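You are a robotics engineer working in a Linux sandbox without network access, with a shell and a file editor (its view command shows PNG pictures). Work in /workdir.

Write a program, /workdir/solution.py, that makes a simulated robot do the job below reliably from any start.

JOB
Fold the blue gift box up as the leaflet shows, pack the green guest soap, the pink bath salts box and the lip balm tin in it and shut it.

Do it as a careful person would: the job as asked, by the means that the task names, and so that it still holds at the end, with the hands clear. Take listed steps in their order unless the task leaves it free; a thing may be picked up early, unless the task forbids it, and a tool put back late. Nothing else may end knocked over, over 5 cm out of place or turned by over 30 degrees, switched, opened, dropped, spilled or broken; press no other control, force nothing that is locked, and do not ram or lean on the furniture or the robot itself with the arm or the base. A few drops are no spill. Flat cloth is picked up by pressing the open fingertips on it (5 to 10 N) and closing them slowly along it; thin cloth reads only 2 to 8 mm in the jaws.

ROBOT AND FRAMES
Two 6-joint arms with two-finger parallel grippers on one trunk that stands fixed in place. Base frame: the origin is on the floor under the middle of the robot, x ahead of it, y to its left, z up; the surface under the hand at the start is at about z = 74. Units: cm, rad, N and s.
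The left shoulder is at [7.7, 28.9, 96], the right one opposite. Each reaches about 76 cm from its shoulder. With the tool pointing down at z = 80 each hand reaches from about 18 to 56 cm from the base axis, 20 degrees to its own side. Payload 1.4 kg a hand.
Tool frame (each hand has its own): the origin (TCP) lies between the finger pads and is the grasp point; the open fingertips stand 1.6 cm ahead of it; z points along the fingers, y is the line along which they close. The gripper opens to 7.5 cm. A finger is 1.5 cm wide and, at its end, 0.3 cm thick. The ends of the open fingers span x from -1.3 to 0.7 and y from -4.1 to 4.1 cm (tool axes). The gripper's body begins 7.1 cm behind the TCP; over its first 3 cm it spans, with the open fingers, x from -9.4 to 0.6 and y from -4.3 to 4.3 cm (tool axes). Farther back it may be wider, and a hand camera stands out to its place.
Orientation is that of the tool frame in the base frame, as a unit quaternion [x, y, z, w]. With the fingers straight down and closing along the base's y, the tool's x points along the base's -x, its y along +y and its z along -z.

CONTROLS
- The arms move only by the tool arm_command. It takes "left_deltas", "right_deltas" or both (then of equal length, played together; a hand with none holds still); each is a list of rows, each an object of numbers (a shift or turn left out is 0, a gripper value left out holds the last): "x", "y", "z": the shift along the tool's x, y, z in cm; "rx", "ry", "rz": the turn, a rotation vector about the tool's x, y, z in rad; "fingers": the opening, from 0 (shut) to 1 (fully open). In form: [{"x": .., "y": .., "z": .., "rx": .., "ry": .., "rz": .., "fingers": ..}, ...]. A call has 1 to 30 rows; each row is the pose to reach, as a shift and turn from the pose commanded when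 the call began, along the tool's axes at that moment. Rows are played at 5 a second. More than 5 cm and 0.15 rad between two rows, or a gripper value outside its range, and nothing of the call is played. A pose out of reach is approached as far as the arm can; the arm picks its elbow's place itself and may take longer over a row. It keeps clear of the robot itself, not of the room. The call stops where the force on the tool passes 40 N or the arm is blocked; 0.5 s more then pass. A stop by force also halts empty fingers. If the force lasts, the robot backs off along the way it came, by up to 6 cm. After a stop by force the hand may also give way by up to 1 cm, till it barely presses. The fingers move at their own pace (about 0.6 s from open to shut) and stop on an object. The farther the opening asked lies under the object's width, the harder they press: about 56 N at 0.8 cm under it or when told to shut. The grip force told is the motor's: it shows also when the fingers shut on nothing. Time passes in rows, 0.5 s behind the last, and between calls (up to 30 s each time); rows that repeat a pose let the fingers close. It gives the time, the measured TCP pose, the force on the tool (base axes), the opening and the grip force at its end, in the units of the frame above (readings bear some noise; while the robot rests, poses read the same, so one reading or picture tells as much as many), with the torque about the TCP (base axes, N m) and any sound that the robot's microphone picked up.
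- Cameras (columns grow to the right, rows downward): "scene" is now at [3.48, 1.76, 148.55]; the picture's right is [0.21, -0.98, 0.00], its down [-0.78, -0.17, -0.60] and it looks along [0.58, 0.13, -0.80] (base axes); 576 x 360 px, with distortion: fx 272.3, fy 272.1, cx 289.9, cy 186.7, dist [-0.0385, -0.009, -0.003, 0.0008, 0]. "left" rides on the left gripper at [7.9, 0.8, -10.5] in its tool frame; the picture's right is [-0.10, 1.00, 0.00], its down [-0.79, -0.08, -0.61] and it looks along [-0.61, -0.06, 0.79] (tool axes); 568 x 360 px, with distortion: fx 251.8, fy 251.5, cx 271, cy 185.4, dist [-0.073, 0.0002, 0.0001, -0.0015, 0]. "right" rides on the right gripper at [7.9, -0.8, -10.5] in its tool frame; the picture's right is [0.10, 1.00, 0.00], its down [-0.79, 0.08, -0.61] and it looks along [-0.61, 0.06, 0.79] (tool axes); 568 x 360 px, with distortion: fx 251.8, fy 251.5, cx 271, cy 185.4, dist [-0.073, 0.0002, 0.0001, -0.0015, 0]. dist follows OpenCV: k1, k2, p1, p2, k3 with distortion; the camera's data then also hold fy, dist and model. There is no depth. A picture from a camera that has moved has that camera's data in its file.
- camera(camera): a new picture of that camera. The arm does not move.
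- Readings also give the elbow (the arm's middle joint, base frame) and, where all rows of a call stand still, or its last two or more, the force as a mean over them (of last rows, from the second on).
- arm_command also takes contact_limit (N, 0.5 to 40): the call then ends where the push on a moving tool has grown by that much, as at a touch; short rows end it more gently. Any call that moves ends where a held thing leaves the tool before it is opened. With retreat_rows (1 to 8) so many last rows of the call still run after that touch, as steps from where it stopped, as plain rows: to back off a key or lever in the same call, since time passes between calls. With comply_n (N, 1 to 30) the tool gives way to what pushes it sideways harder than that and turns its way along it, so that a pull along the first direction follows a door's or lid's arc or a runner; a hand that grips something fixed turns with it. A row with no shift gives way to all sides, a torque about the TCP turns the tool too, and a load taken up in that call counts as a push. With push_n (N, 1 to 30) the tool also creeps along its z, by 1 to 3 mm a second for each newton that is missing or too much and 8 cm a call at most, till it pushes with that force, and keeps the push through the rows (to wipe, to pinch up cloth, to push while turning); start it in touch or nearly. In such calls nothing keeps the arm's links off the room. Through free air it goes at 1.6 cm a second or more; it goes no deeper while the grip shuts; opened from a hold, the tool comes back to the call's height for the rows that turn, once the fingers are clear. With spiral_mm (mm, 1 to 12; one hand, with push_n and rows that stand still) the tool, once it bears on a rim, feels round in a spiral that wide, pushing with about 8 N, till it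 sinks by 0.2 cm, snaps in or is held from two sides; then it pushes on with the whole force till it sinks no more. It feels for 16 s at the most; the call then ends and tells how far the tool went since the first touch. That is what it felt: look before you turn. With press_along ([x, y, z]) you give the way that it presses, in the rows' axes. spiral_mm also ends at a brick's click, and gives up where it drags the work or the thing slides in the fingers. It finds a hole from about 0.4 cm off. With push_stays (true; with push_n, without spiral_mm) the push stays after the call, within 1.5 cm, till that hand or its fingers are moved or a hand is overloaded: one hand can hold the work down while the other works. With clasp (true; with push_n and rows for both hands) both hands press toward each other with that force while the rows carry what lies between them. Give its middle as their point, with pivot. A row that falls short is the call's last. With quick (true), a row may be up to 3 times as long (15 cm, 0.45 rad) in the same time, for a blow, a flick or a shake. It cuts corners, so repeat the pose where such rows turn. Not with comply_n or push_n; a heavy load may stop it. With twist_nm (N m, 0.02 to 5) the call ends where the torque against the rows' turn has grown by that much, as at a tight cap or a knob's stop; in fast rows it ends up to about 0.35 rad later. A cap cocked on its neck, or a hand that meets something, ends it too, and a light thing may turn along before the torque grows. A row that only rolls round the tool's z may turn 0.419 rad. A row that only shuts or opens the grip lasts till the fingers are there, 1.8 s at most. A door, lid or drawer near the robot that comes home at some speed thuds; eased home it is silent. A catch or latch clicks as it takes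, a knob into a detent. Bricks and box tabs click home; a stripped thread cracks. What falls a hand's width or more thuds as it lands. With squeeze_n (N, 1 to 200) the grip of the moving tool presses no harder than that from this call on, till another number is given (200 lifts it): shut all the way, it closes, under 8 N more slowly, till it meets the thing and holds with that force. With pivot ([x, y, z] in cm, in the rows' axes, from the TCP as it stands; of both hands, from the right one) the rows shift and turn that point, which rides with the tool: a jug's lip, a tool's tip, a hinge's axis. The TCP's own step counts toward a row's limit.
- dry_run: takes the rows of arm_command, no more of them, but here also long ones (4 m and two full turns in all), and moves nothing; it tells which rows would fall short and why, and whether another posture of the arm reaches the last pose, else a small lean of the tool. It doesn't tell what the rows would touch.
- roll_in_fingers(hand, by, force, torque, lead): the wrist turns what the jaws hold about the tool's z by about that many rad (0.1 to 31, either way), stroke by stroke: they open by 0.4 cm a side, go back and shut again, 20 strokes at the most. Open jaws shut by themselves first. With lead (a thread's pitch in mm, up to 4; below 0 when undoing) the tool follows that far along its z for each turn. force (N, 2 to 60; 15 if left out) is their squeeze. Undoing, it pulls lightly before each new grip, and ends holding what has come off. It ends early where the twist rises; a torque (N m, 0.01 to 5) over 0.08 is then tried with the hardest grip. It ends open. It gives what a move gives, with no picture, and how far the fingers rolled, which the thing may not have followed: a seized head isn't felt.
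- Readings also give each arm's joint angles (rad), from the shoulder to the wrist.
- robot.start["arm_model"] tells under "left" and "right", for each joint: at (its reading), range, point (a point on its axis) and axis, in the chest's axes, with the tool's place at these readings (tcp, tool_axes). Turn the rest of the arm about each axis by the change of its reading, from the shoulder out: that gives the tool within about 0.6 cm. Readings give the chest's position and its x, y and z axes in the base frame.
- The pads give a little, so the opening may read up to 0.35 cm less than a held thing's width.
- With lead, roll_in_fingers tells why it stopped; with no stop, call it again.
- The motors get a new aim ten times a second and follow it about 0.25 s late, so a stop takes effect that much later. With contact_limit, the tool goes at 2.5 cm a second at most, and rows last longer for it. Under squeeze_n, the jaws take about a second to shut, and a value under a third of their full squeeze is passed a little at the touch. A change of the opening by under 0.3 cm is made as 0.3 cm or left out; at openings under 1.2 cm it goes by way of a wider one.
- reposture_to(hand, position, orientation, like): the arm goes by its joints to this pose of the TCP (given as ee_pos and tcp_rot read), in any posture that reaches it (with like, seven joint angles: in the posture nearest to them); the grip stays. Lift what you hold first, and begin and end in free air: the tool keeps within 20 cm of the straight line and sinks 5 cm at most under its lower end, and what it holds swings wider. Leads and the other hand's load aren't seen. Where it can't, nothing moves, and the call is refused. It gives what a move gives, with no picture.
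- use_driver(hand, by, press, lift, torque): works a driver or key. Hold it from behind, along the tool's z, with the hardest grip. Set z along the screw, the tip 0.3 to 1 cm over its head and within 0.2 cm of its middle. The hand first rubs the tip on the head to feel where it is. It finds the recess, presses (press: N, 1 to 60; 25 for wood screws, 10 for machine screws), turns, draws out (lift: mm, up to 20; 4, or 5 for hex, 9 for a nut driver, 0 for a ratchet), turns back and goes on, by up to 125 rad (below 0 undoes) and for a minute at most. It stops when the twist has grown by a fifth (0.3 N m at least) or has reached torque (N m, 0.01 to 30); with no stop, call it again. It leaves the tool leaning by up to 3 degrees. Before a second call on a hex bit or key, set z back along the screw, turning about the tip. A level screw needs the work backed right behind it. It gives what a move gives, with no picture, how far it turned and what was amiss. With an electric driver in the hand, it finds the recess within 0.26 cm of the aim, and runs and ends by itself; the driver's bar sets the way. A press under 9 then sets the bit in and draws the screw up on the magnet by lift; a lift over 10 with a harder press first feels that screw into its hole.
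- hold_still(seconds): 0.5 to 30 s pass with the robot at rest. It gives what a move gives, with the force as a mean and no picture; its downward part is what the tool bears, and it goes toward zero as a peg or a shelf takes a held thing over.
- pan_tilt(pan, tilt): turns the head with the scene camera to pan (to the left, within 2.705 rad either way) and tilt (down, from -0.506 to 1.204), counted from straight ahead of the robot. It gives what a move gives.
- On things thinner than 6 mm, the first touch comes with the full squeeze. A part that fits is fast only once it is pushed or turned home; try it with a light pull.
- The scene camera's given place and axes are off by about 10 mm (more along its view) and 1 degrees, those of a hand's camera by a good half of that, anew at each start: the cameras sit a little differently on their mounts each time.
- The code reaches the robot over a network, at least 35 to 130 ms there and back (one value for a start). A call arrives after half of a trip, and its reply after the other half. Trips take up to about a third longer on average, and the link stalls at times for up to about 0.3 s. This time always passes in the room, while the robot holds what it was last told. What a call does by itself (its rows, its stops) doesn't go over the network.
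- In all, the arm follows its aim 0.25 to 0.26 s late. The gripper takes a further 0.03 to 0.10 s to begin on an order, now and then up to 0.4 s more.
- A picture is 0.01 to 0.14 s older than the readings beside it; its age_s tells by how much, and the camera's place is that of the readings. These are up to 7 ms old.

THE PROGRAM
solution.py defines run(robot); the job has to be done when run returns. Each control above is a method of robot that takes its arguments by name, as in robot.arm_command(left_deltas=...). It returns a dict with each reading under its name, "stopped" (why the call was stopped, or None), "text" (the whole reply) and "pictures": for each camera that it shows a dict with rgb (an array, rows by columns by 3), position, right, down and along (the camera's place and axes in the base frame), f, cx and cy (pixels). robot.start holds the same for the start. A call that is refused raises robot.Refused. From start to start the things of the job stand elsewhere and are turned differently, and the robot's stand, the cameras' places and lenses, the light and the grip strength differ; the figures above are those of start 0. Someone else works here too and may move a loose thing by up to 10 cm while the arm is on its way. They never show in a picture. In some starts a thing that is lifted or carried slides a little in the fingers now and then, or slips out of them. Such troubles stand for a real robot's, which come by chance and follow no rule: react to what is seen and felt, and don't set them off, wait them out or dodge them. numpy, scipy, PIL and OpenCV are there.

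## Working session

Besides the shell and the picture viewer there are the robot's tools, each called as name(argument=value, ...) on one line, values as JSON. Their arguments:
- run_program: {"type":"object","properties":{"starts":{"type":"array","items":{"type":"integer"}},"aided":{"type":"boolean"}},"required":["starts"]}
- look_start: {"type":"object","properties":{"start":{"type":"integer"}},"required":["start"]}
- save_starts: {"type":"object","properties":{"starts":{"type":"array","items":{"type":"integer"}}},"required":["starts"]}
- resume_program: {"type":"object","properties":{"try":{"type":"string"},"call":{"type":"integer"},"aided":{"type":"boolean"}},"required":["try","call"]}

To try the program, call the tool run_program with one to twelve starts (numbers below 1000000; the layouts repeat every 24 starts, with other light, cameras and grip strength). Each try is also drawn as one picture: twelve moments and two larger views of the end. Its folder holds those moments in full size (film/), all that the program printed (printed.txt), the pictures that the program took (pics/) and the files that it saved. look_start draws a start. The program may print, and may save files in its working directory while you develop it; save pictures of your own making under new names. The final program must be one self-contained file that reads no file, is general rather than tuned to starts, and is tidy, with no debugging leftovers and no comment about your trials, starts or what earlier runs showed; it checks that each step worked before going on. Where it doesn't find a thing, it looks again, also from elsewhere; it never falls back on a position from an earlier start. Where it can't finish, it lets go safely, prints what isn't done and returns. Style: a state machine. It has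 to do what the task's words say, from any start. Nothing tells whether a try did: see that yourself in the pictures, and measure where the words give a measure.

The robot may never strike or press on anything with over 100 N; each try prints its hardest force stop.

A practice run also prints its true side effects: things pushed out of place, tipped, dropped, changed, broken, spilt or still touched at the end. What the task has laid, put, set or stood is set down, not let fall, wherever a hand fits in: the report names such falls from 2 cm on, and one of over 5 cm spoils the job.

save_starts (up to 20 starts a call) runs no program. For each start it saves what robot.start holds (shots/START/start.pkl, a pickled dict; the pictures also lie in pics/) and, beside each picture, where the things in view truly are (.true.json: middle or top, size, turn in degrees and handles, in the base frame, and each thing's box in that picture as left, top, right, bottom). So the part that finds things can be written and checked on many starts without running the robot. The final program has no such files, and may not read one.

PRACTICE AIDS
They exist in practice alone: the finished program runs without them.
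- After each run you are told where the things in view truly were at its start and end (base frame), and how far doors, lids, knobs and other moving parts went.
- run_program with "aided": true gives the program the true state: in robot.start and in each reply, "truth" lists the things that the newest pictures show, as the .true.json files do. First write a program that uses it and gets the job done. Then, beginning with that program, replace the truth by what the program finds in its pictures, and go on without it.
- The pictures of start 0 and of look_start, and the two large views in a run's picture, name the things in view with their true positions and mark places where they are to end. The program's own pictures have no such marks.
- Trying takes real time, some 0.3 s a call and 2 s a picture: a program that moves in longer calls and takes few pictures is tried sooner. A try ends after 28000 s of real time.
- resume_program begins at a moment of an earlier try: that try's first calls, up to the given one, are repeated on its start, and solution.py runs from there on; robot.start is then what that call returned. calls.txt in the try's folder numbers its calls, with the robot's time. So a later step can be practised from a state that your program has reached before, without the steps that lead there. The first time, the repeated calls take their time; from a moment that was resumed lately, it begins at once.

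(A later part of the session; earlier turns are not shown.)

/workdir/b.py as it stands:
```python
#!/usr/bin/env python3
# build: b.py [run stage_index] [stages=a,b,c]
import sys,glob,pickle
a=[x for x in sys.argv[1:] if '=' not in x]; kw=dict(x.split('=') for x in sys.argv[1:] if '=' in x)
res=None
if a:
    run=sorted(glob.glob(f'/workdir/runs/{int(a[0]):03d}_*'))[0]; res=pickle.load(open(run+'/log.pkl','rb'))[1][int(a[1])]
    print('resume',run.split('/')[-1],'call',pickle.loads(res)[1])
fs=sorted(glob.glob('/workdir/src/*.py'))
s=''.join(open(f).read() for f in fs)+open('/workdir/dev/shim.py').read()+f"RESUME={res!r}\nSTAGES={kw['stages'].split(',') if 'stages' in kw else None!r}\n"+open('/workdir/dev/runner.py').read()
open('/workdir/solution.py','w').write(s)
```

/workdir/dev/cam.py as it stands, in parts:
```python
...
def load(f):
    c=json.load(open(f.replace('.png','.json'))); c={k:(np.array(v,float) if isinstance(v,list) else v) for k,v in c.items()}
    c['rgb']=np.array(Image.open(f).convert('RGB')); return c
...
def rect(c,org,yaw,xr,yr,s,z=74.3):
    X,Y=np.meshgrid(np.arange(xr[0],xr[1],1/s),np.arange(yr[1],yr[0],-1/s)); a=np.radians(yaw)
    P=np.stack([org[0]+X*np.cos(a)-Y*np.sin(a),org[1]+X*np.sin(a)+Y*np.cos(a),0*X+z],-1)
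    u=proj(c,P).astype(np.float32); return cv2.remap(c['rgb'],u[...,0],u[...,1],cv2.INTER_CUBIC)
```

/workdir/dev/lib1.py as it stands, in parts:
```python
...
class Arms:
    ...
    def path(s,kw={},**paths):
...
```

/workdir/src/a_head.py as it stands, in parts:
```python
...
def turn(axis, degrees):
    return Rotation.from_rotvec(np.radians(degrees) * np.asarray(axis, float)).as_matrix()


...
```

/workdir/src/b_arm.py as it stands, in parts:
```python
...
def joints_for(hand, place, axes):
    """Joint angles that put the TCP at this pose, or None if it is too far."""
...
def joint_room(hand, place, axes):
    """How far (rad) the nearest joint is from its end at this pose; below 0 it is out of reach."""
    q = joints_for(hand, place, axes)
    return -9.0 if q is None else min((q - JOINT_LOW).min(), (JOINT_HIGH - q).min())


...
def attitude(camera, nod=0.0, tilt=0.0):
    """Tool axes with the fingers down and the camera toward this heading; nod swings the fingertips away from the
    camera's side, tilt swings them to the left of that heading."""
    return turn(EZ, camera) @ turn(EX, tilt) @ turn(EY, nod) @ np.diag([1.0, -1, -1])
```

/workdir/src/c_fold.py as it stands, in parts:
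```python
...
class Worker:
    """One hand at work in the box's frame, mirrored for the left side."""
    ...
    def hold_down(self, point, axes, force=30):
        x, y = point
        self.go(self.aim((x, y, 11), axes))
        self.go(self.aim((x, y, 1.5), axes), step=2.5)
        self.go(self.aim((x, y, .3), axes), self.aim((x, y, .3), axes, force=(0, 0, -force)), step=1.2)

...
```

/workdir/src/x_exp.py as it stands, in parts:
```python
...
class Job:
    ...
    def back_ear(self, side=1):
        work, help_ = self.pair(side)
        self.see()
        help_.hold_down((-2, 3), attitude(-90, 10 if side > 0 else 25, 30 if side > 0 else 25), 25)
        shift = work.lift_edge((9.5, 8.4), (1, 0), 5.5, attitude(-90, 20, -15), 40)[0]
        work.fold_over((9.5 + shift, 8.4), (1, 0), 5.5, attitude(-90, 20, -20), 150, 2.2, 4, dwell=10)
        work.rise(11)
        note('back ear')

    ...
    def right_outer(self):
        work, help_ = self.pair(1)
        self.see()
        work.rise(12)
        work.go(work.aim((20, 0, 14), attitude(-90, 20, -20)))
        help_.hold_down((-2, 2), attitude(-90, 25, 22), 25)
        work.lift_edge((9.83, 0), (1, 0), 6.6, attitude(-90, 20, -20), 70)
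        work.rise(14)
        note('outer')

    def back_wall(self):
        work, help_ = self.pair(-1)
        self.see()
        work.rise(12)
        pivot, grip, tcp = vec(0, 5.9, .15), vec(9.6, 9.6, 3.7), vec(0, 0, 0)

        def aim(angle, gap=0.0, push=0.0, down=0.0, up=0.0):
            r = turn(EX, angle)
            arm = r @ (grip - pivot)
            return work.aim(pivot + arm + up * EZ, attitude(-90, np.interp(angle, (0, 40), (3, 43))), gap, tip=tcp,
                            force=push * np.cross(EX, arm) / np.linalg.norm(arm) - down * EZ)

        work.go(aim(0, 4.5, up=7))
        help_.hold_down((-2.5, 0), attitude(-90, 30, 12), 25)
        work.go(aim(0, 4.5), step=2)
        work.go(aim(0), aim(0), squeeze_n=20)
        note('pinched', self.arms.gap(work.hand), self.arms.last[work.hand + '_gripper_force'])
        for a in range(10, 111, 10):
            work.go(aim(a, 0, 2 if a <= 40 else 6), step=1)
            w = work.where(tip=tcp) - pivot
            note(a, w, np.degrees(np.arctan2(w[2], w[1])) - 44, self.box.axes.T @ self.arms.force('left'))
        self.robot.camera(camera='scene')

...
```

```bash
cd /workdir; cat dev/tr.py; cat chk.sh; cat dev/fake.py; cat dev/geo.py; cat dev/cam.py; cat m.py; ls runs/039_start9 runs/039_start9/pics; cat runs/039_start9/printed.txt
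```

```text
#!/usr/bin/env python3
# tr.py run a b : per call: tips in true box frame, forces, angles
import sys,glob,pickle; sys.path.insert(0,'/workdir/dev')
import numpy as np, geo
from scipy.spatial.transform import Rotation as Rot
run=sorted(glob.glob(f'/workdir/runs/{int(sys.argv[1]):03d}_*'))[0]; L,_=pickle.load(open(run+'/log.pkl','rb'))
a,b=int(sys.argv[2]),int(sys.argv[3]); hands=sys.argv[4:] or ['left','right']
def short(n):
    n=n.replace('blue gift box ','').replace('right ','R').replace('left ','L')
    for a,b in(('front ear','fe'),('back ear','be'),('outer wall','out'),('wall top','top'),('inner wall','in'),('lid wing','wing'),('front wall','front'),('back wall','back'),('tuck flap','tuck')): n=n.replace(a,b)
    return n
ang={};c=None
for n,name,aim,r in L:
    ch={}
    for t in r.get('truth',[]):
        if t['name']=='blue gift box': c=np.array([*t['centre'][:2],74.]); RB=geo.Rz(t['yaw']); bx=(*t['centre'][:2],t['yaw'],t['tilt'])
        if 'now' in t:
            if abs(t['now']-ang.get(short(t['name']),0))>.5: ch[short(t['name'])]=t['now']
            ang[short(t['name'])]=t['now']
    if not a<=n<=b or c is None or 'left_ee_pos' not in r: continue
    s=f'{n} '
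    for h in hands:
        p=np.array(r[h+'_ee_pos']); R=Rot.from_quat(r[h+'_tcp_rot']).as_matrix(); g=r[h+'_finger_gap']
        s+=f"{h[0]} {np.round(RB.T@(p+R@[0,0,1.6]-c),2)} g{g} F{np.round(RB.T@r[h+'_wrist_force'],0)} "
        P={k:v for k,v in geo.hand_parts(h,g).items()}; P={k:v@R.T+p for k,v in P.items() if not k.startswith('tip')}
        d=geo.nearest(P,geo.panels(ang,c,RB),far=.5)
        if d[1]: s+=str(d)
    print(s,bx,ch or '')
#!/bin/bash
python3 /workdir/dev/fake.py "$@" 2>&1 | grep -oE "## [0-9]+ [a-z_]+ call [0-9]+|call [0-9]+ (joint|hands).*|.*Error.*|.*line [0-9]+, in.*" | tr '\n' ';' | cut -c1-3000; echo
"""Dry run of solution.py with an ideal robot: joint room and hand-hand clearance.  fake.py x y [stages]"""
import sys; sys.path.insert(0,'/workdir/dev'); sys.path.insert(0,'/workdir')
import os; os.chdir('/tmp')
import numpy as np, geo, solution as S
from scipy.spatial.transform import Rotation as Rot
x,y=map(float,sys.argv[1:3]); S.RESUME=None
if len(sys.argv)>3: S.STAGES=sys.argv[3].split(',')
nominal={}
ul=S.under_load
def under(h,p,R,F,at):
    o=ul(h,p,R,F,at); nominal[tuple(np.round(o[0],3))]=(p,R); return o
S.under_load=under; S.JOINT_DRAG*=0
class R:
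    Refused=RuntimeError
    def __init__(s):
        s.c={'left':(np.array([31.,11,95]),geo.DOWN),'right':(np.array([35.,-18,95]),geo.DOWN)}; s.g={'left':7.5,'right':7.5}; s.start=s.rep(); s.n=0
    def nom(s,h): return nominal.get(tuple(np.round(s.c[h][0],3)),s.c[h])
    def rep(s):
        r={'stopped':None,'truth':[{'name':'blue gift box','centre':[x,y,74],'yaw':-90,'tilt':0}]}
        for h in s.c: p,A=s.nom(h); r.update({h+'_ee_pos':p,h+'_tcp_rot':Rot.from_matrix(A).as_quat(),h+'_finger_gap':s.g[h],h+'_wrist_force':[0,0,0],h+'_gripper_force':0})
        return r
    def arm_command(s,**k):
        s.n+=1; c0=dict(s.c); worst=(9,); near=(9,)
        n=max(len(k.get(h+'_deltas',[])) for h in c0)
        for i in range(n):
            for h in c0:
                if h+'_deltas' not in k: continue
                r=k[h+'_deltas'][i]; p,A=c0[h]; s.c[h]=(p+A@[r['x'],r['y'],r['z']],A@Rot.from_rotvec([r['rx'],r['ry'],r['rz']]).as_matrix()); s.g[h]=r['fingers']*7.5
                m=S.joint_room(h,*s.c[h])
                if m<worst[0]: worst=(round(m,2),h,S.joints_for(h,*s.c[h]))
            if i%4==0 or i==n-1:
                for f in (s.nom,s.c.get):
                    d=geo.nearest(geo.arm_parts('left',*f('left'),s.g['left']),geo.arm_parts('right',*f('right'),s.g['right']),far=2.5)
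                    if d[0]<near[0]: near=d
        if worst[0]<.12: print('   call',S._D['calls']+1,'joint',*worst)
        if near[0]<2.5: print('   call',S._D['calls']+1,'hands',*near)
        return s.rep()
    def __getattr__(s,n): return lambda **k:s.rep()
S.note=lambda *a:print(S._D['calls'],a[0],end='; ')
S.run(R())
"""Offline geometry: convex parts of the hands, panels of the box, distances, drawing."""
import sys; sys.path.insert(0,'/workdir/dev')
from lib1 import *
from scipy.spatial import ConvexHull
def cbox(x,y,z): return np.array([[a,b,c] for a in x for b in y for c in z],float)
def cyl(a,b,r,n=10):
    a,b=np.array(a,float),np.array(b,float); d=(b-a)/np.linalg.norm(b-a); u=np.cross(d,[.3,.5,.8]); u/=np.linalg.norm(u); v=np.cross(d,u)
    return np.array([p+r*(np.cos(t)*u+np.sin(t)*v) for p in(a,b) for t in np.arange(n)*2*np.pi/n])
def hand_parts(h,gap):
    g=gap/2; P={}
    for s in(1,-1):
        P['tip%d'%s]=np.r_[cbox((-.55,.6),(s*g,s*(g+.3)),(1.6,)),cbox((-2.4,.6),(s*g,s*(g+.65)),(-.4,))]
        P['fin%d'%s]=np.r_[cbox((-2.4,.6),(s*g,s*(g+.65)),(-.4,)),cbox((-6.6,.6),(s*g,s*(g+2.0)),(-4.6,)),[[-1.5,s*(g+2.9),-4.8]]]
        P['root%d'%s]=np.r_[cbox((-6.6,.6),(s*g,s*(g+2.0)),(-4.6,)),cbox((-9.2,.6),(s*g,s*(g+1.6)),(-6.4,-7.1)),[[-1.5,s*(g+2.9),-4.8]]]
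    P['body']=cbox((-9.4,.6),(-4.3,4.3),(-7.1,-9.3))
    P['motor']=cyl((-4.4,0,-9.3),(-4.4,0,-19.5),3.0)
    c=.8 if h=='left' else -.8
    P['boom']=cyl((-2,0,-12),(8,c,-12),.6,4)
    P['cam']=cbox((7.2,10),(c-1.3,c+1.3),(-10.3,-13.2))
    return P
def arm_parts(h,p,R,gap):
    P={k:v@R.T+p for k,v in hand_parts(h,gap).items()}
    q=ik(h,p,R)
    if q is not None:
        _,_,J,A=fk(h,q)
        P['j6']=cyl(J[4]+A[4]*(3 if h=='left' else -3),J[4]+A[4]*(8.5 if h=='left' else -8.5),3.0)
        P['j5']=cyl(J[3]-A[3]*3.8,J[3]+A[3]*3.8,3.2)
        P['fore']=cyl(J[2]+(0,0,3),J[3],3.3); P['upper']=cyl(J[1],J[2],3.8)
    return P
def mirror(P): return [(-x,y) for x,y in P][::-1]
def flipy(P): return [(x,-y) for x,y in P][::-1]
EAR=[(9.5,-12.0),(12.6,-11.7),(15.0,-10.3),(15.0,-6.3),(9.5,-6.15)]
WING=[(8.68,12.5),(10.5,13.3),(12.3,14.9),(14.05,17.5),(14.05,21.2),(8.68,23.1)]
rect=lambda a,b,c,d:[(a,c),(b,c),(b,d),(a,d)]
PAN={'base':(None,None,None,rect(-9.83,9.83,-5.9,5.9)),
 'front':('base',(0,-5.9),(-1,0),rect(-9.5,9.5,-12.15,-5.9)),'back':('base',(0,5.9),(1,0),rect(-9.5,9.5,5.9,12.19)),
 'lid':('back',(0,12.19),(1,0),rect(-8.68,8.68,12.19,23.68)),
 'tuck':('lid',(0,23.68),(1,0),[(-8.2,23.68),(8.2,23.68),(8.2,27.6),(7.6,28.9),(6.4,29.4),(-6.4,29.4),(-7.6,28.9),(-8.2,27.6)])}
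for n,s in(('R',1),('L',-1)):
    f=(lambda P:P) if s>0 else mirror
    PAN[n+'fe']=('front',(9.5*s,0),(0,-s),f(EAR)); PAN[n+'be']=('back',(9.5*s,0),(0,-s),f(flipy(EAR)))
    PAN[n+'out']=('base',(9.83*s,0),(0,-s),f(rect(9.83,16.13,-6,6))); PAN[n+'top']=(n+'out',(16.13*s,0),(0,-s),f(rect(16.13,16.79,-5.7,5.7)))
    PAN[n+'in']=(n+'top',(16.79*s,0),(0,-s),f([(16.79,-5.6),(22.9,-5.3),(22.9,5.3),(16.79,5.6)])); PAN[n+'wing']=('lid',(8.68*s,0),(0,-s),f(WING))
def panels(ang,c=V(0,0,0),RB=np.eye(3)):
    T={};out={}
    for k,(par,piv,ax,poly) in PAN.items():
        if par is None: T[k]=(RB,c)
        else:
            R=Rot.from_rotvec(np.radians(ang.get(k,0))*V(*ax,0)).as_matrix(); o=V(*piv,.15); Rp,tp=T[par]; T[k]=(Rp@R,tp+Rp@(o-R@o))
        out[k]=np.array([[x,y,z] for z in(0,.3) for x,y in poly])@T[k][0].T+T[k][1]
    return out
def dist(A,B):
    """distance between convex sets (Gilbert); 0 when they meet"""
    v=A[0]-B[0]
    for i in range(200):
        w=A[np.argmin(A@v)]-B[np.argmax(B@v)]; n=np.linalg.norm(v)
        if n<.02: return 0.
        if n-w@v/n<.02: break
        d=w-v; v=v+d*np.clip(-v@d/(d@d),0,1)
    return max(0.,float(w@v/n))
def nearest(P,Q,skip=lambda a,b:False,far=6):
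    best=(far,None,None); S=lambda X:{k:(v.mean(0),np.linalg.norm(v-v.mean(0),axis=1).max()) for k,v in X.items()}; sp,sq=S(P),S(Q)
    for a in P:
        for b in Q:
            if skip(a,b) or np.linalg.norm(sp[a][0]-sq[b][0])-sp[a][1]-sq[b][1]>best[0]: continue
            d=dist(P[a],Q[b])
            if d<best[0]: best=(round(d,1),a,b)
    return best
def wire(im,parts,pr,col):
    for v in parts.values():
        H=ConvexHull(v); u=pr(v)
        for i,(t,nb) in enumerate(zip(H.simplices,H.neighbors)):
            for k in range(3):
                if H.equations[i,:3]@H.equations[nb[k],:3]<.98:
                    a,b=t[(k+1)%3],t[(k+2)%3]; cv2.line(im,tuple(np.clip(u[a]*16,-1e6,1e6).astype(int)),tuple(np.clip(u[b]*16,-1e6,1e6).astype(int)),col,1,cv2.LINE_AA,4)
import numpy as np, json, cv2
from PIL import Image
def load(f):
    c=json.load(open(f.replace('.png','.json'))); c={k:(np.array(v,float) if isinstance(v,list) else v) for k,v in c.items()}
    c['rgb']=np.array(Image.open(f).convert('RGB')); return c
def proj(c,P):
    Q=(np.asarray(P,float)-c['position'])@np.array([c['right'],c['down'],c['along']]).T
    z=np.maximum(Q[...,2],1e-3); x=Q[...,0]/z; y=Q[...,1]/z; k1,k2,p1,p2,k3=c['dist']; r=np.minimum(x*x+y*y,2.5); s=1+k1*r+k2*r*r+k3*r**3
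    return np.stack([c['f']*(x*s+2*p1*x*y+p2*(r+2*x*x))+c['cx'],c['fy']*(y*s+p1*(r+2*y*y)+2*p2*x*y)+c['cy']],-1)
def rect(c,org,yaw,xr,yr,s,z=74.3):
    X,Y=np.meshgrid(np.arange(xr[0],xr[1],1/s),np.arange(yr[1],yr[0],-1/s)); a=np.radians(yaw)
    P=np.stack([org[0]+X*np.cos(a)-Y*np.sin(a),org[1]+X*np.sin(a)+Y*np.cos(a),0*X+z],-1)
    u=proj(c,P).astype(np.float32); return cv2.remap(c['rgb'],u[...,0],u[...,1],cv2.INTER_CUBIC)
#!/usr/bin/env python3
# montage: m.py run cols scale names...  (names: numbers or 'all'); hand pictures are turned upright
import sys,glob,os
from PIL import Image,ImageDraw
run=sorted(glob.glob(f'/workdir/runs/{int(sys.argv[1]):03d}_*'))[0]; cols=int(sys.argv[2]); sc=float(sys.argv[3])
fs=[f for f in sorted(glob.glob(run+'/pics/*.png')) if not os.path.basename(f).startswith('000')]
a=sys.argv[4:]
crop=None
for x in a:
    if x.startswith('crop='): crop=tuple(map(int,x[5:].split(',')))
a=[x for x in a if not x.startswith('crop=')]
if a and a[0] in('scene','left','right'): fs=[f for f in fs if a[0] in os.path.basename(f)]; a=a[1:]
if a and ':' in a[0]: fs=eval('fs['+a[0]+']')
elif a: fs=[fs[int(x)] for x in a]
w,h=(576,360) if not crop else (crop[2]-crop[0],crop[3]-crop[1])
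w,h=int(w*sc),int(h*sc)
M=Image.new('RGB',(w*cols,h*((len(fs)+cols-1)//cols)))
for i,f in enumerate(fs):
    im=Image.open(f).convert('RGB')
    if 'scene' not in f: im=im.rotate(180)
    if crop: im=im.crop(crop)
    im=im.resize((int(im.width*sc),int(im.height*sc)),Image.BICUBIC); ImageDraw.Draw(im).text((3,3),os.path.basename(f)[:-4],fill='red')
    M.paste(im,(w*(i%cols),h*(i//cols)))
M.save('/tmp/m.png'); print(len(fs),M.size)
runs/039_start9:
calls.txt
film
film.png
log.pkl
pics
printed.txt
solution.py

runs/039_start9/pics:
068_scene.json
068_scene.png
120_scene.json
120_scene.png
176_scene.json
176_scene.png
## 4 front_ear call 41
44 ear pinched [12.89 -4.99  4.56] 0.22 Rfe=30 front=80 Lfe=-8 Rbe=86 [(40.1, 12.7, -90.0, 0)]
46 ear held [-2.22  1.71  4.72] Rfe=137 
50 front ear Rfe=81 front=86 
## 5 inner_wall call 50
55 edge 0 -0.11 [-0.1  -0.03]  
56 carried 0.2 57.83 Rin=17 Rtop=41 
61 swept 165.7 3.98 Rin=11 Rtop=156 Rfe=102 
63 inner Rin=5 Rtop=94 Rfe=81 
## 6 left_side call 63
68   STOP stopped in row 19 (right hand): the arm was blocked (hand on something outside); the commanded pose is now the measured one
76 edge 3 -0.14 [-1.54 -0.1 ]  [(40.0, 12.0, -93.0, 0)]
77 carried -1.67 69.7 Lbe=11 [(40.1, 11.6, -94.0, 0)]
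82 swept 151.39 4.18 Lbe=149 [(40.2, 11.5, -96.0, 0)]
84 back ear Lbe=89 
87 ear pinched [12.82 -4.7   4.83] 0.22 Lfe=33 front=82 [(40.0, 11.8, -96.0, 0)]
89 ear held [-2.86  1.39  4.76] Lfe=141 [(40.0, 11.6, -95.0, 0)]
93 front ear Lfe=84 front=86 [(39.9, 11.6, -95.0, 0)]
98 edge 0 -0.02 [-0.55 -0.  ]  
99 carried 0.15 60.4 Lin=16 Ltop=43 [(40.0, 11.4, -95.0, 0)]
104 swept 165.37 3.94 Lin=13 Ltop=157 Lfe=104 
106 inner Lin=4 front=84 Ltop=94 Lfe=84 
## 7 right_outer call 106
116   STOP stopped in row 16 (left hand): the force on the tool passed its limit at 40 N (the readings are from after the stop); the commanded pose is now the measured one
119 edge 3 -0.24 [-1.09 -0.1 ] Rfe=93 front=81 [(40.2, 12.3, -96.0, 0)]
120 carried -0.36 80.11 Rtop=86 Rout=79 Rfe=88 [(40.5, 12.8, -96.0, 0)]
122 outer Rtop=92 Rfe=81 Rout=35 
## 8 back_wall call 122
127   STOP stopped in row 16 (right hand): the arm was blocked (hand on something outside); the commanded pose is now the measured one
129 pinched 0.25 20.8 Lbe=91 [(40.5, 13.0, -97.0, 0)]
130 10 [9.73 2.87 3.77] 8.71 [-0.51  4.87 -1.8 ] back=9 [(40.5, 13.1, -97.0, 0)]
131 20 [9.65 2.12 4.32] 19.91 [ 0.57  5.09 -2.4 ] back=18 [(40.5, 13.1, -96.0, 2)]
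132 30 [9.71 1.28 4.61] 30.44 [-0.8   3.74 -2.3 ] back=27 [(40.4, 13.2, -96.0, 2)]
133 40 [9.82 0.37 4.75] 41.57 [-1.58  2.55 -1.1 ] back=36 [(40.3, 13.2, -95.0, 3)]
134 50 [10.36 -0.82  4.63] 56.1 [-1.05  4.21 -1.5 ]  [(39.7, 13.6, -92.0, 2)]
135 60 [10.58 -1.45  4.63] 63.41 [-1.98  4.52 -0.8 ] back=39 [(39.5, 13.7, -91.0, 1)]
136 70 [10.73 -1.97  4.54] 69.46 [-1.39  3.67 -1.2 ]  [(39.2, 13.7, -89.0, 1)]
137 80 [10.   -2.96  4.02] 82.36 [-1.03  0.19  4.3 ]  [(37.2, 13.7, -95.0, 0)]
138 90 [ 9.97 -3.06  3.97] 83.6 [-1.34  1.27  7.3 ]  
139 100 [ 9.99 -3.14  3.96] 84.41 [-0.49  1.76  6.4 ] back=42 
140 110 [10.01 -2.99  3.85] 83.84 [-1.39 -0.15  9.2 ]  
```

View /workdir/start0/pics/000_scene.png

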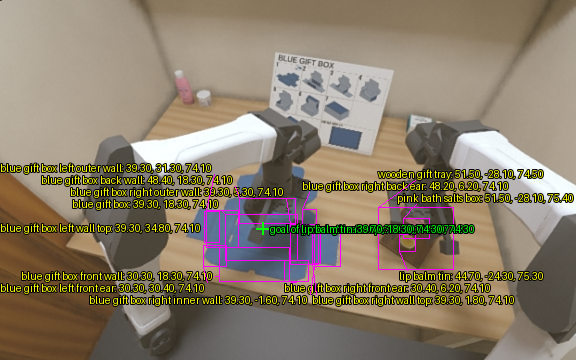

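```bash
cd /workdir; python3 dev/tr.py 39 63 69; python3 dev/tr.py 39 113 117;  python3 dev/tr.py 39 124 128; sed -n '66,69p;114,117p' runs/039_start9/calls.txt | cut -c1-400; ./m.py 39 3 0.9 scene crop=120,40,480,340
```

```text
63 l [-3.88  2.42  0.26] g0.0 F[-1. -1. 28.] r [17.55  0.66  9.51] g0.0 F[ 0.  1. -1.]  (40.1, 12.7, -90.0, 0) 
64 l [-3.65  2.41 11.08] g0.0 F[1. 1. 0.] r [17.56  0.67  9.49] g0.0 F[-0.  1. -0.]  (40.1, 12.7, -90.0, 0) 
65 l [-20.12   4.28  14.29] g0.0 F[ 0.  1. -0.] r [17.55  0.68  9.49] g0.0 F[-0. -0.  1.]  (40.1, 12.7, -90.0, 0) 
66 l [-20.13   4.27  14.28] g0.0 F[-1.  1.  1.] r [ 1.75  3.46 11.06] g0.0 F[ 1. -2.  1.]  (40.1, 12.7, -90.0, 0) 
67 l [-20.11   4.27  14.28] g0.0 F[0. 1. 0.] r [1.97 3.26 1.54] g0.0 F[-0.  0.  2.]  (40.1, 12.7, -90.0, 0) 
68 l [-20.07   4.37  14.27] g0.0 F[-1. -0. -1.] r [2.21 3.02 0.25] g0.0 F[ 0. -1.  0.]  (40.0, 12.7, -90.0, 0) 
69 l [-12.9    8.76  11.21] g7.49 F[-0. -3.  0.] r [2.28 3.03 0.21] g0.0 F[-0. -1.  1.]  (40.0, 12.7, -90.0, 0) 
113 l [-2.59  1.52 -0.28] g0.0 F[ 0. -1. 25.] (0.3, 'body', 'Lfe')r [15.5  -0.1   2.09] g7.49 F[-0.  1. -0.]  (39.9, 11.4, -95.0, 0) 
114 l [-2.58  1.52 -0.28] g0.0 F[-0. -0. 24.] (0.3, 'body', 'Lfe')r [16.02 -0.82  0.92] g7.49 F[ 2. -3. 10.]  (39.9, 11.4, -95.0, 0) 
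115 l [-2.6   1.53 -0.29] g0.0 F[ 0. -0. 24.] (0.3, 'body', 'Lfe')r [13.96 -0.5   1.06] g7.49 F[ 9. -3. 10.] (0.2, 'fin1', 'Rfe') (39.9, 11.4, -95.0, 0) {'Rfe': 86.8}
116 l [-1.8   2.16  0.48] g0.0 F[ 1. -0.  0.] r [13.34 -0.01  1.61] g7.49 F[-0.  1.  0.] (0.3, 'fin1', 'Rfe') (40.0, 11.4, -95.0, 0) {'Rfe': 91.4, 'front': 82.0}
117 l [-1.73  2.19  0.4 ] g0.0 F[-0. -1.  4.] r [12.88  0.24  1.6 ] g7.49 F[ 2.  0. -1.] (0.0, 'fin1', 'Rfe') (40.1, 11.9, -96.0, 0) {'Rout': 1.1, 'front': 80.6}
124 l [-10.11   8.82   8.44] g4.46 F[-2. -5. -0.] r [13.22  0.11 12.57] g7.49 F[0. 0. 0.]  (40.5, 12.9, -97.0, 0) 
125 l [-10.19   8.94   8.5 ] g4.46 F[-0. -0.  0.] r [ 2.59  0.4  10.95] g0.0 F[ 4. -2. -1.]  (40.5, 12.9, -97.0, 0) 
126 l [-10.18   8.94   8.5 ] g4.46 F[ 0. -1.  0.] r [2.48 0.09 1.57] g0.0 F[-1.  1.  0.]  (40.5, 12.9, -97.0, 0) 
127 l [-10.03   8.86   8.54] g4.46 F[-0.  0. -1.] r [2.53 0.1  0.37] g0.0 F[-0.  1.  0.]  (40.6, 13.0, -97.0, 0) 
128 l [-9.76  9.4   1.99] g4.46 F[ 1.  3. -1.] r [2.62 0.17 0.31] g0.0 F[-0. -1.  1.]  (40.5, 13.0, -97.0, 0) 
66 183.5 s arm_command
67 184.8 s arm_command
68 189.7 s arm_command
69 190.8 s arm_command
114 313.5 s arm_command
115 316.2 s arm_command
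116 320.1 s arm_command
117 322.9 s arm_command
3 (972, 270)
```

View /tmp/m.png

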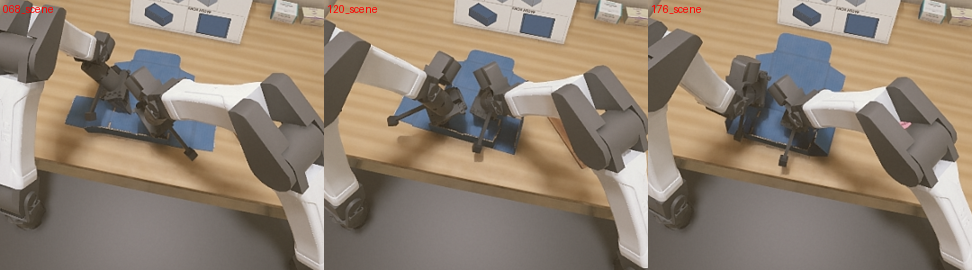

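```bash
cd /workdir; cat > /tmp/a.py <<'E'
import sys,glob,pickle; sys.path.insert(0,'/workdir')
import numpy as np, solution as S
from scipy.spatial.transform import Rotation as Rot
np.set_printoptions(precision=2,suppress=True,linewidth=200)
for run in sorted(glob.glob('/workdir/runs/03*')):
    try: L,_=pickle.load(open(run+'/log.pkl','rb'))
    except Exception: continue
    prev={}
    for n,name,aim,r in L:
        if name!='arm_command' or not aim: continue
        for h in aim:
            p,R,g=aim[h]; pm=np.array(r[h+'_ee_pos']); Rm=Rot.from_quat(r[h+'_tcp_rot']).as_matrix()
            d=np.linalg.norm(p-pm); a=Rot.from_matrix(R.T@Rm).magnitude()
            if (d>4) and prev.get(h)!=tuple(p):
                q=S.joints_for(h,p,R); qm=S.joints_for(h,pm,Rm)
                print(run[-10:],n,h,round(d,1),round(a,2),q-qm,np.round(r[h+'_wrist_force']),(r['stopped'] or '')[:60])
            prev[h]=tuple(p)
E
python3 /tmp/a.py | tail -40
```

```text
030_start9 8 left 9.4 0.3 [-0.    0.12  0.05  0.06  0.21 -0.06] [-1.  1. 26.] 
030_start9 23 left 7.3 0.25 [-0.    0.08  0.04  0.12 -0.02  0.02] [-1.  0. 24.] 
031_start9 23 left 7.3 0.25 [ 0.    0.07  0.05  0.12 -0.02  0.02] [-2.  1. 24.] 
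031_start9 35 left 8.8 0.28 [ 0.    0.12  0.05 -0.05  0.26 -0.06] [ 0. -1. 27.] 
031_start9 55 right 4.1 0.1 [-0.    0.05  0.03  0.01 -0.05  0.02] [-2. -2. 13.] 
032_start9 35 left 8.8 0.28 [ 0.    0.12  0.05 -0.05  0.26 -0.06] [-1. -1. 28.] 
032_start9 43 right 4.4 0.13 [-0.05 -0.06  0.11 -0.07  0.11 -0.05] [-2. -2.  1.] stopped in row 8 (left hand): the force on the tool passed i
033_start9 41 left 8.9 0.28 [ 0.    0.12  0.05 -0.05  0.26 -0.06] [-1.  0. 27.] 
034_start9 35 left 8.8 0.28 [ 0.    0.12  0.05 -0.06  0.26 -0.06] [-0. -1. 28.] 
034_start9 38 right 5.4 0.11 [-0.01  0.08  0.04 -0.01 -0.02  0.  ] [-5. -2. 16.] 
034_start9 42 right 4.4 0.16 [ 0.05  0.04 -0.01 -0.16 -0.08  0.  ] [  2. -13.  12.] 
035_start9 35 left 8.9 0.28 [ 0.    0.11  0.05 -0.06  0.26 -0.06] [-1. -0. 29.] 
035_start9 51 right 4.5 0.1 [-0.02  0.05  0.03  0.01  0.01 -0.  ] [-5. -0. 10.] 
035_start9 53 right 7.5 0.2 [-0.01  0.09  0.04  0.06 -0.03  0.01] [-3. -2. 14.] 
035_start9 55 right 9.3 0.25 [-0.01  0.1   0.05  0.1  -0.04  0.02] [-2.  0. 17.] 
035_start9 56 right 11.3 0.32 [-0.    0.12  0.06  0.12 -0.07  0.03] [-4. -2. 22.] 
036_start9 35 left 8.8 0.28 [ 0.    0.12  0.05 -0.06  0.26 -0.06] [-0. -1. 28.] 
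037_start9 42 left 8.8 0.28 [ 0.    0.12  0.04 -0.05  0.26 -0.06] [-0. -1. 26.] 
037_start9 43 right 5.0 0.2 [ 0.04  0.03 -0.03 -0.2   0.02 -0.01] [ -7. -17.  14.] 
037_start9 68 right 7.2 0.15 [ 0.06  0.06 -0.21  0.02 -0.04  0.03] [ 0. -7. -3.] Traceback (most recent call last):
  File "/tmp/a.py", line 16, in <module>
    print(run[-10:],n,h,round(d,1),round(a,2),q-qm,np.round(r[h+'_wrist_force']),(r['stopped'] or '')[:60])
                                              ~^~~
TypeError: unsupported operand type(s) for -: 'NoneType' and 'float'
```

```bash
cd /workdir; cat > /tmp/a.py <<'E'
import sys,glob,pickle; sys.path.insert(0,'/workdir')
import numpy as np, solution as S
from scipy.spatial.transform import Rotation as Rot
np.set_printoptions(precision=2,suppress=True,linewidth=200)
for run in sorted(glob.glob('/workdir/runs/0[23]*')):
    try: L,_=pickle.load(open(run+'/log.pkl','rb'))
    except Exception: continue
    for n,name,aim,r in L:
        if name!='arm_command' or not aim: continue
        if r['stopped'] or (run[-10:-7]=='039' and n in(109,110,111)):
          for h in aim:
            p,R,g=aim[h]; pm=np.array(r[h+'_ee_pos']); Rm=Rot.from_quat(r[h+'_tcp_rot']).as_matrix()
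            d=np.linalg.norm(p-pm); a=Rot.from_matrix(R.T@Rm).magnitude()
            q=S.joints_for(h,p,R); qm=S.joints_for(h,pm,Rm)
            if d>3 and q is not None: print(run[-10:],n,h,round(d,1),round(a,2),q-qm,qm,(r['stopped'] or '')[8:60])
E
python3 /tmp/a.py | tail -20
```

```text
022_start9 19 right 10.9 0.39 [-0.06 -0.03 -0.04 -0.24  0.24 -0.07] [ 1.04  0.77  1.57  0.51  1.55 -0.59] in row 4 (right hand): the arm was blocked (hand on 
022_start9 19 left 14.8 0.49 [ 0.02  0.17  0.1   0.11  0.33 -0.09] [0.17 0.87 1.65 0.49 0.94 0.26] in row 4 (right hand): the arm was blocked (hand on 
025_start9 16 right 9.0 0.31 [-0.05 -0.02 -0.04 -0.18  0.19 -0.05] [ 1.03  0.74  1.66  0.4   1.62 -0.61] in row 3 (left hand): the force on the tool passed i
025_start9 16 left 11.2 0.44 [ 0.    0.14  0.04 -0.06  0.42 -0.1 ] [0.14 0.7  2.   0.33 0.92 0.24] in row 3 (left hand): the force on the tool passed i
032_start9 43 right 4.4 0.13 [-0.05 -0.06  0.11 -0.07  0.11 -0.05] [ 0.75  0.74  1.6   0.54  1.12 -0.81] in row 8 (left hand): the force on the tool passed i
032_start9 43 left 9.6 0.33 [ 0.    0.12  0.04 -0.05  0.32 -0.08] [0.12 0.83 1.73 0.48 0.93 0.21] in row 8 (left hand): the force on the tool passed i
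039_start9 68 right 19.0 0.57 [-0.    0.17  0.08  0.31  0.07 -0.06] [0.78 0.9  1.57 0.07 1.59 0.87] in row 19 (right hand): the arm was blocked (hand on
039_start9 111 left 11.2 0.37 [-0.    0.11  0.06  0.19  0.11 -0.03] [ 0.28  0.58  2.19 -0.11  1.33  0.33] 
039_start9 116 left 12.4 0.43 [-0.    0.12  0.05  0.23  0.15 -0.04] [ 0.28  0.56  2.2  -0.15  1.3   0.34] in row 16 (left hand): the force on the tool passed 
039_start9 127 right 16.5 0.5 [-0.01  0.16  0.09  0.24 -0.05 -0.03] [0.91 0.9  1.5  0.29 1.9  1.  ] in row 16 (right hand): the arm was blocked (hand on
```

```bash
cd /workdir; cat > /tmp/a.py <<'E'
import sys; sys.path.insert(0,'/workdir')
import numpy as np, solution as S
from scipy.spatial.transform import Rotation as Rot
class B: origin=np.array([40,12.7,74.]); axes=S.turn(S.EZ,-90)
for hand,side in(('right',-1),('left',1)):
  w=S.Worker(None,B,hand,side)
  for pt in((-4,2),(-4,-2)):
    print(hand,pt)
    for cam in (-90,-130,180):
      for nod in(0,10,20):
        s=f'cam {cam} nod {nod}: '
        for tilt in(0,10,20,30):
            a=w.aim((*pt,.3),S.attitude(cam,nod,tilt)); b=w.aim((*pt,.3),S.attitude(cam,nod,tilt),force=(0,0,-25))
            s+=f' t{tilt} {np.linalg.norm(a.place-b.place):4.1f}/{Rot.from_matrix(a.axes.T@b.axes).magnitude():.2f}/{S.joint_room(hand,*b[:2]):.1f}'
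        print(s)
E
python3 /tmp/a.py
```

```text
right (-4, 2)
cam -90 nod 0:  t0  0.0/0.00/-9.0 t10 11.7/0.26/0.2 t20 13.2/0.34/0.6 t30 14.6/0.41/0.8
cam -90 nod 10:  t0 11.2/0.23/0.1 t10 12.8/0.33/0.6 t20 14.6/0.41/0.9 t30 16.3/0.47/1.0
cam -90 nod 20:  t0 12.6/0.32/0.6 t10 14.6/0.41/0.9 t20 16.7/0.49/1.0 t30 18.5/0.56/1.0
cam -130 nod 0:  t0  0.0/0.00/-9.0 t10  0.0/0.00/-9.0 t20  0.0/0.00/-9.0 t30  0.0/0.00/-9.0
cam -130 nod 10:  t0 11.1/0.23/0.0 t10 11.5/0.25/0.2 t20 12.0/0.27/0.2 t30 12.7/0.30/0.2
cam -130 nod 20:  t0 13.3/0.35/0.7 t10 13.6/0.36/0.8 t20 13.9/0.37/0.8 t30 14.2/0.38/0.8
cam 180 nod 0:  t0  0.0/0.00/-9.0 t10  0.0/0.00/-9.0 t20  0.0/0.00/-9.0 t30  0.0/0.00/-9.0
cam 180 nod 10:  t0 11.1/0.23/0.1 t10  0.0/0.00/-9.0 t20  0.0/0.00/-9.0 t30  0.0/0.00/-9.0
cam 180 nod 20:  t0 12.7/0.32/0.6 t10 11.3/0.24/0.1 t20  0.0/0.00/-9.0 t30  0.0/0.00/-9.0
right (-4, -2)
cam -90 nod 0:  t0  9.8/0.17/0.1 t10 11.0/0.26/0.6 t20 12.5/0.34/0.8 t30 14.0/0.41/1.0
cam -90 nod 10:  t0 10.4/0.22/0.5 t10 12.1/0.32/0.8 t20 14.1/0.41/1.0 t30 15.8/0.47/1.1
cam -90 nod 20:  t0 11.7/0.30/0.8 t10 13.8/0.40/0.9 t20 16.0/0.48/1.1 t30 17.9/0.55/1.1
cam -130 nod 0:  t0  0.0/0.00/-9.0 t10  0.0/0.00/-9.0 t20  0.0/0.00/-9.0 t30  0.0/0.00/-9.0
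cam -130 nod 10:  t0 10.3/0.22/0.5 t10 10.8/0.24/0.6 t20 11.3/0.27/0.6 t30 12.0/0.30/0.7
cam -130 nod 20:  t0 12.5/0.34/0.9 t10 13.0/0.36/1.0 t20 13.4/0.37/1.0 t30 13.7/0.39/0.9
cam 180 nod 0:  t0  0.0/0.00/-9.0 t10  0.0/0.00/-9.0 t20  0.0/0.00/-9.0 t30  0.0/0.00/-9.0
cam 180 nod 10:  t0 10.4/0.22/0.5 t10  0.0/0.00/-9.0 t20  0.0/0.00/-9.0 t30  0.0/0.00/-9.0
cam 180 nod 20:  t0 12.0/0.31/0.8 t10 10.7/0.24/0.6 t20 10.3/0.19/0.0 t30  0.0/0.00/-9.0
left (-4, 2)
cam -90 nod 0:  t0  5.8/0.07/0.9 t10  6.4/0.14/1.0 t20  7.1/0.20/1.0 t30  8.0/0.25/1.1
cam -90 nod 10:  t0  6.9/0.17/1.1 t10  7.7/0.21/1.1 t20  8.4/0.26/1.1 t30  9.0/0.29/1.1
cam -90 nod 20:  t0  9.3/0.28/1.0 t10 10.2/0.32/0.9 t20 10.8/0.35/0.8 t30 11.0/0.37/0.8
cam -130 nod 0:  t0  5.8/0.07/0.9 t10  5.8/0.04/0.8 t20  6.6/0.11/0.7 t30  8.1/0.20/0.6
cam -130 nod 10:  t0  6.9/0.17/1.1 t10  6.3/0.13/1.0 t20  6.5/0.14/0.9 t30  7.5/0.19/0.8
cam -130 nod 20:  t0  9.3/0.28/1.0 t10  8.3/0.24/1.1 t20  7.6/0.21/1.1 t30  7.7/0.23/1.0
cam 180 nod 0:  t0  6.6/0.16/0.9 t10  6.0/0.07/0.7 t20  7.2/0.11/0.5 t30  9.5/0.21/0.3
cam 180 nod 10:  t0  7.0/0.18/0.9 t10  5.8/0.06/0.8 t20  6.6/0.08/0.6 t30  8.9/0.20/0.4
cam 180 nod 20:  t0  7.8/0.21/0.8 t10  6.1/0.11/0.8 t20  6.5/0.10/0.6 t30  8.6/0.20/0.4
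left (-4, -2)
cam -90 nod 0:  t0  4.8/0.06/1.0 t10  5.4/0.13/1.1 t20  6.3/0.19/1.1 t30  7.1/0.25/1.1
cam -90 nod 10:  t0  6.0/0.15/1.0 t10  6.9/0.20/0.9 t20  7.6/0.25/0.9 t30  8.1/0.29/0.9
cam -90 nod 20:  t0  8.4/0.26/0.8 t10  9.5/0.31/0.7 t20 10.1/0.34/0.7 t30 10.2/0.36/0.6
cam -130 nod 0:  t0  4.8/0.05/1.0 t10  4.8/0.04/0.9 t20  5.7/0.12/0.9 t30  7.3/0.21/0.8
cam -130 nod 10:  t0  6.0/0.15/1.0 t10  5.4/0.12/1.1 t20  5.5/0.14/1.0 t30  6.6/0.20/1.0
cam -130 nod 20:  t0  8.5/0.26/0.8 t10  7.5/0.23/0.9 t20  6.8/0.21/1.0 t30  6.8/0.23/1.1
cam 180 nod 0:  t0  5.6/0.14/1.0 t10  5.0/0.06/0.8 t20  6.4/0.12/0.7 t30  8.7/0.23/0.5
cam 180 nod 10:  t0  6.1/0.16/0.9 t10  4.7/0.04/0.9 t20  5.7/0.09/0.7 t30  8.1/0.21/0.6
cam 180 nod 20:  t0  7.0/0.20/0.9 t10  5.1/0.10/0.8 t20  5.6/0.11/0.8 t30  7.7/0.21/0.6
```

```bash
cd /workdir; cat > /tmp/a.py <<'E'
import json,glob,numpy as np,cv2,sys
sys.path.insert(0,'/workdir/dev'); import cam
T=[]
for s in range(24):
    f=glob.glob(f'/workdir/shots/{s}/pics/*scene.png')[0]; c=cam.load(f)
    t=json.load(open(f.replace('.png','.true.json')))
    t=t if isinstance(t,list) else t.get('things',t)
    if s==0: print([ (x['name']) for x in t]); print([x for x in t if 'tray' in x['name']])
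    im=cam.rect(c,(0,0),-90,(-50,50),(10,85),2.4,74.0).copy()
    for x in range(20,81,10): cv2.line(im,(0,int((85-x)*2.4)),(240,int((85-x)*2.4)),(255,255,255) if x!=40 else (255,0,0),1)
    cv2.line(im,(120,0),(120,180),(255,0,0),1)
    for x in t:
        if 'tray' in x['name']:
            a=np.radians(x['yaw']); R=np.array([[np.cos(a),-np.sin(a)],[np.sin(a),np.cos(a)]]); P=np.array([[-1,-1],[1,-1],[1,1],[-1,1]])*np.array(x['size'][:2])/2@R.T+x['centre'][:2]
            cv2.polylines(im,[np.c_[(50-P[:,1])*2.4,(85-P[:,0])*2.4].astype(np.int32)],True,(0,255,0),1)
    cv2.putText(im,str(s),(3,14),0,.5,(255,255,0),2); T.append(im)
M=np.vstack([np.hstack(T[i:i+6]) for i in range(0,24,6)]); cv2.imwrite('/tmp/m.png',M[...,::-1])
E
python3 /tmp/a.py
```

```text
['blue gift box', 'green guest soap', 'blue gift box inside', 'pink bath salts box', 'lip balm tin', 'blue gift box right front ear', 'blue gift box front wall', 'blue gift box right outer wall', 'blue gift box right wall top', 'blue gift box right inner wall', 'blue gift box right back ear', 'blue gift box back wall', 'wooden gift tray', 'blue gift box left front ear', 'blue gift box left outer wall', 'blue gift box left wall top']
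[{'name': 'wooden gift tray', 'centre': [51.5, -28.1, 74.5], 'size': [13.0, 25.0, 1.1], 'yaw': -119.0, 'tilt': 0, 'foot_top_z': [74.0, 75.1], 'box': [378, 207, 453, 269]}]
```

View /tmp/m.png

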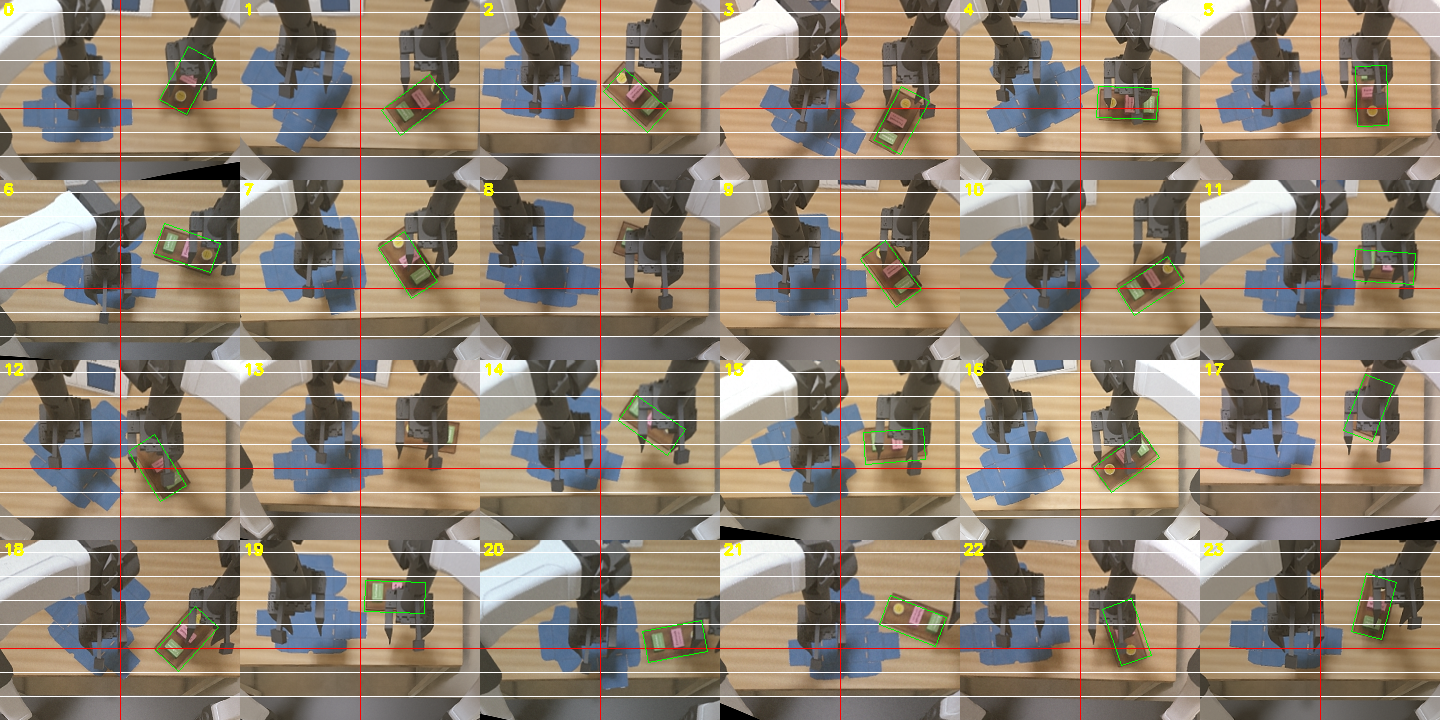

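```bash
cd /workdir; python3 - <<'E'
import re
s=open('src/x_exp.py').read()
s=s.replace("help_.hold_down((-2, 3), attitude(-90, 10 if side > 0 else 25, 30 if side > 0 else 25), 25)",
"help_.hold_down((-2, 3), attitude(-90, 10, 30), 25) if side > 0 else help_.hold_down((-4, 2), attitude(-90, 3, 20), 21)")
s=s.replace("help_.hold_down((-2, 2), attitude(-90, 25, 22), 25)","help_.hold_down((-3, 1), attitude(-90, 5, 10), 25)")
s=s.replace("help_.hold_down((-2.5, 0), attitude(-90, 30, 12), 25)","help_.hold_down((-3.5, -2), attitude(-90, 17, 5), 22)")
open('src/x_exp.py','w').write(s)
E
./b.py 39 6; ./chk.sh 40 12.7
```

```text
resume 039_start9 call 63
## 0 look call 0;## 1 back_ear call 5;## 2 tip_base call 21;call 29 hands 1.9 body body;call 30 hands 2.1 body body;## 3 front_wall call 34;## 4 front_ear call 43;## 5 inner_wall call 52;## 6 left_side call 65;## 7 right_outer call 105;## 8 back_wall call 118;
```

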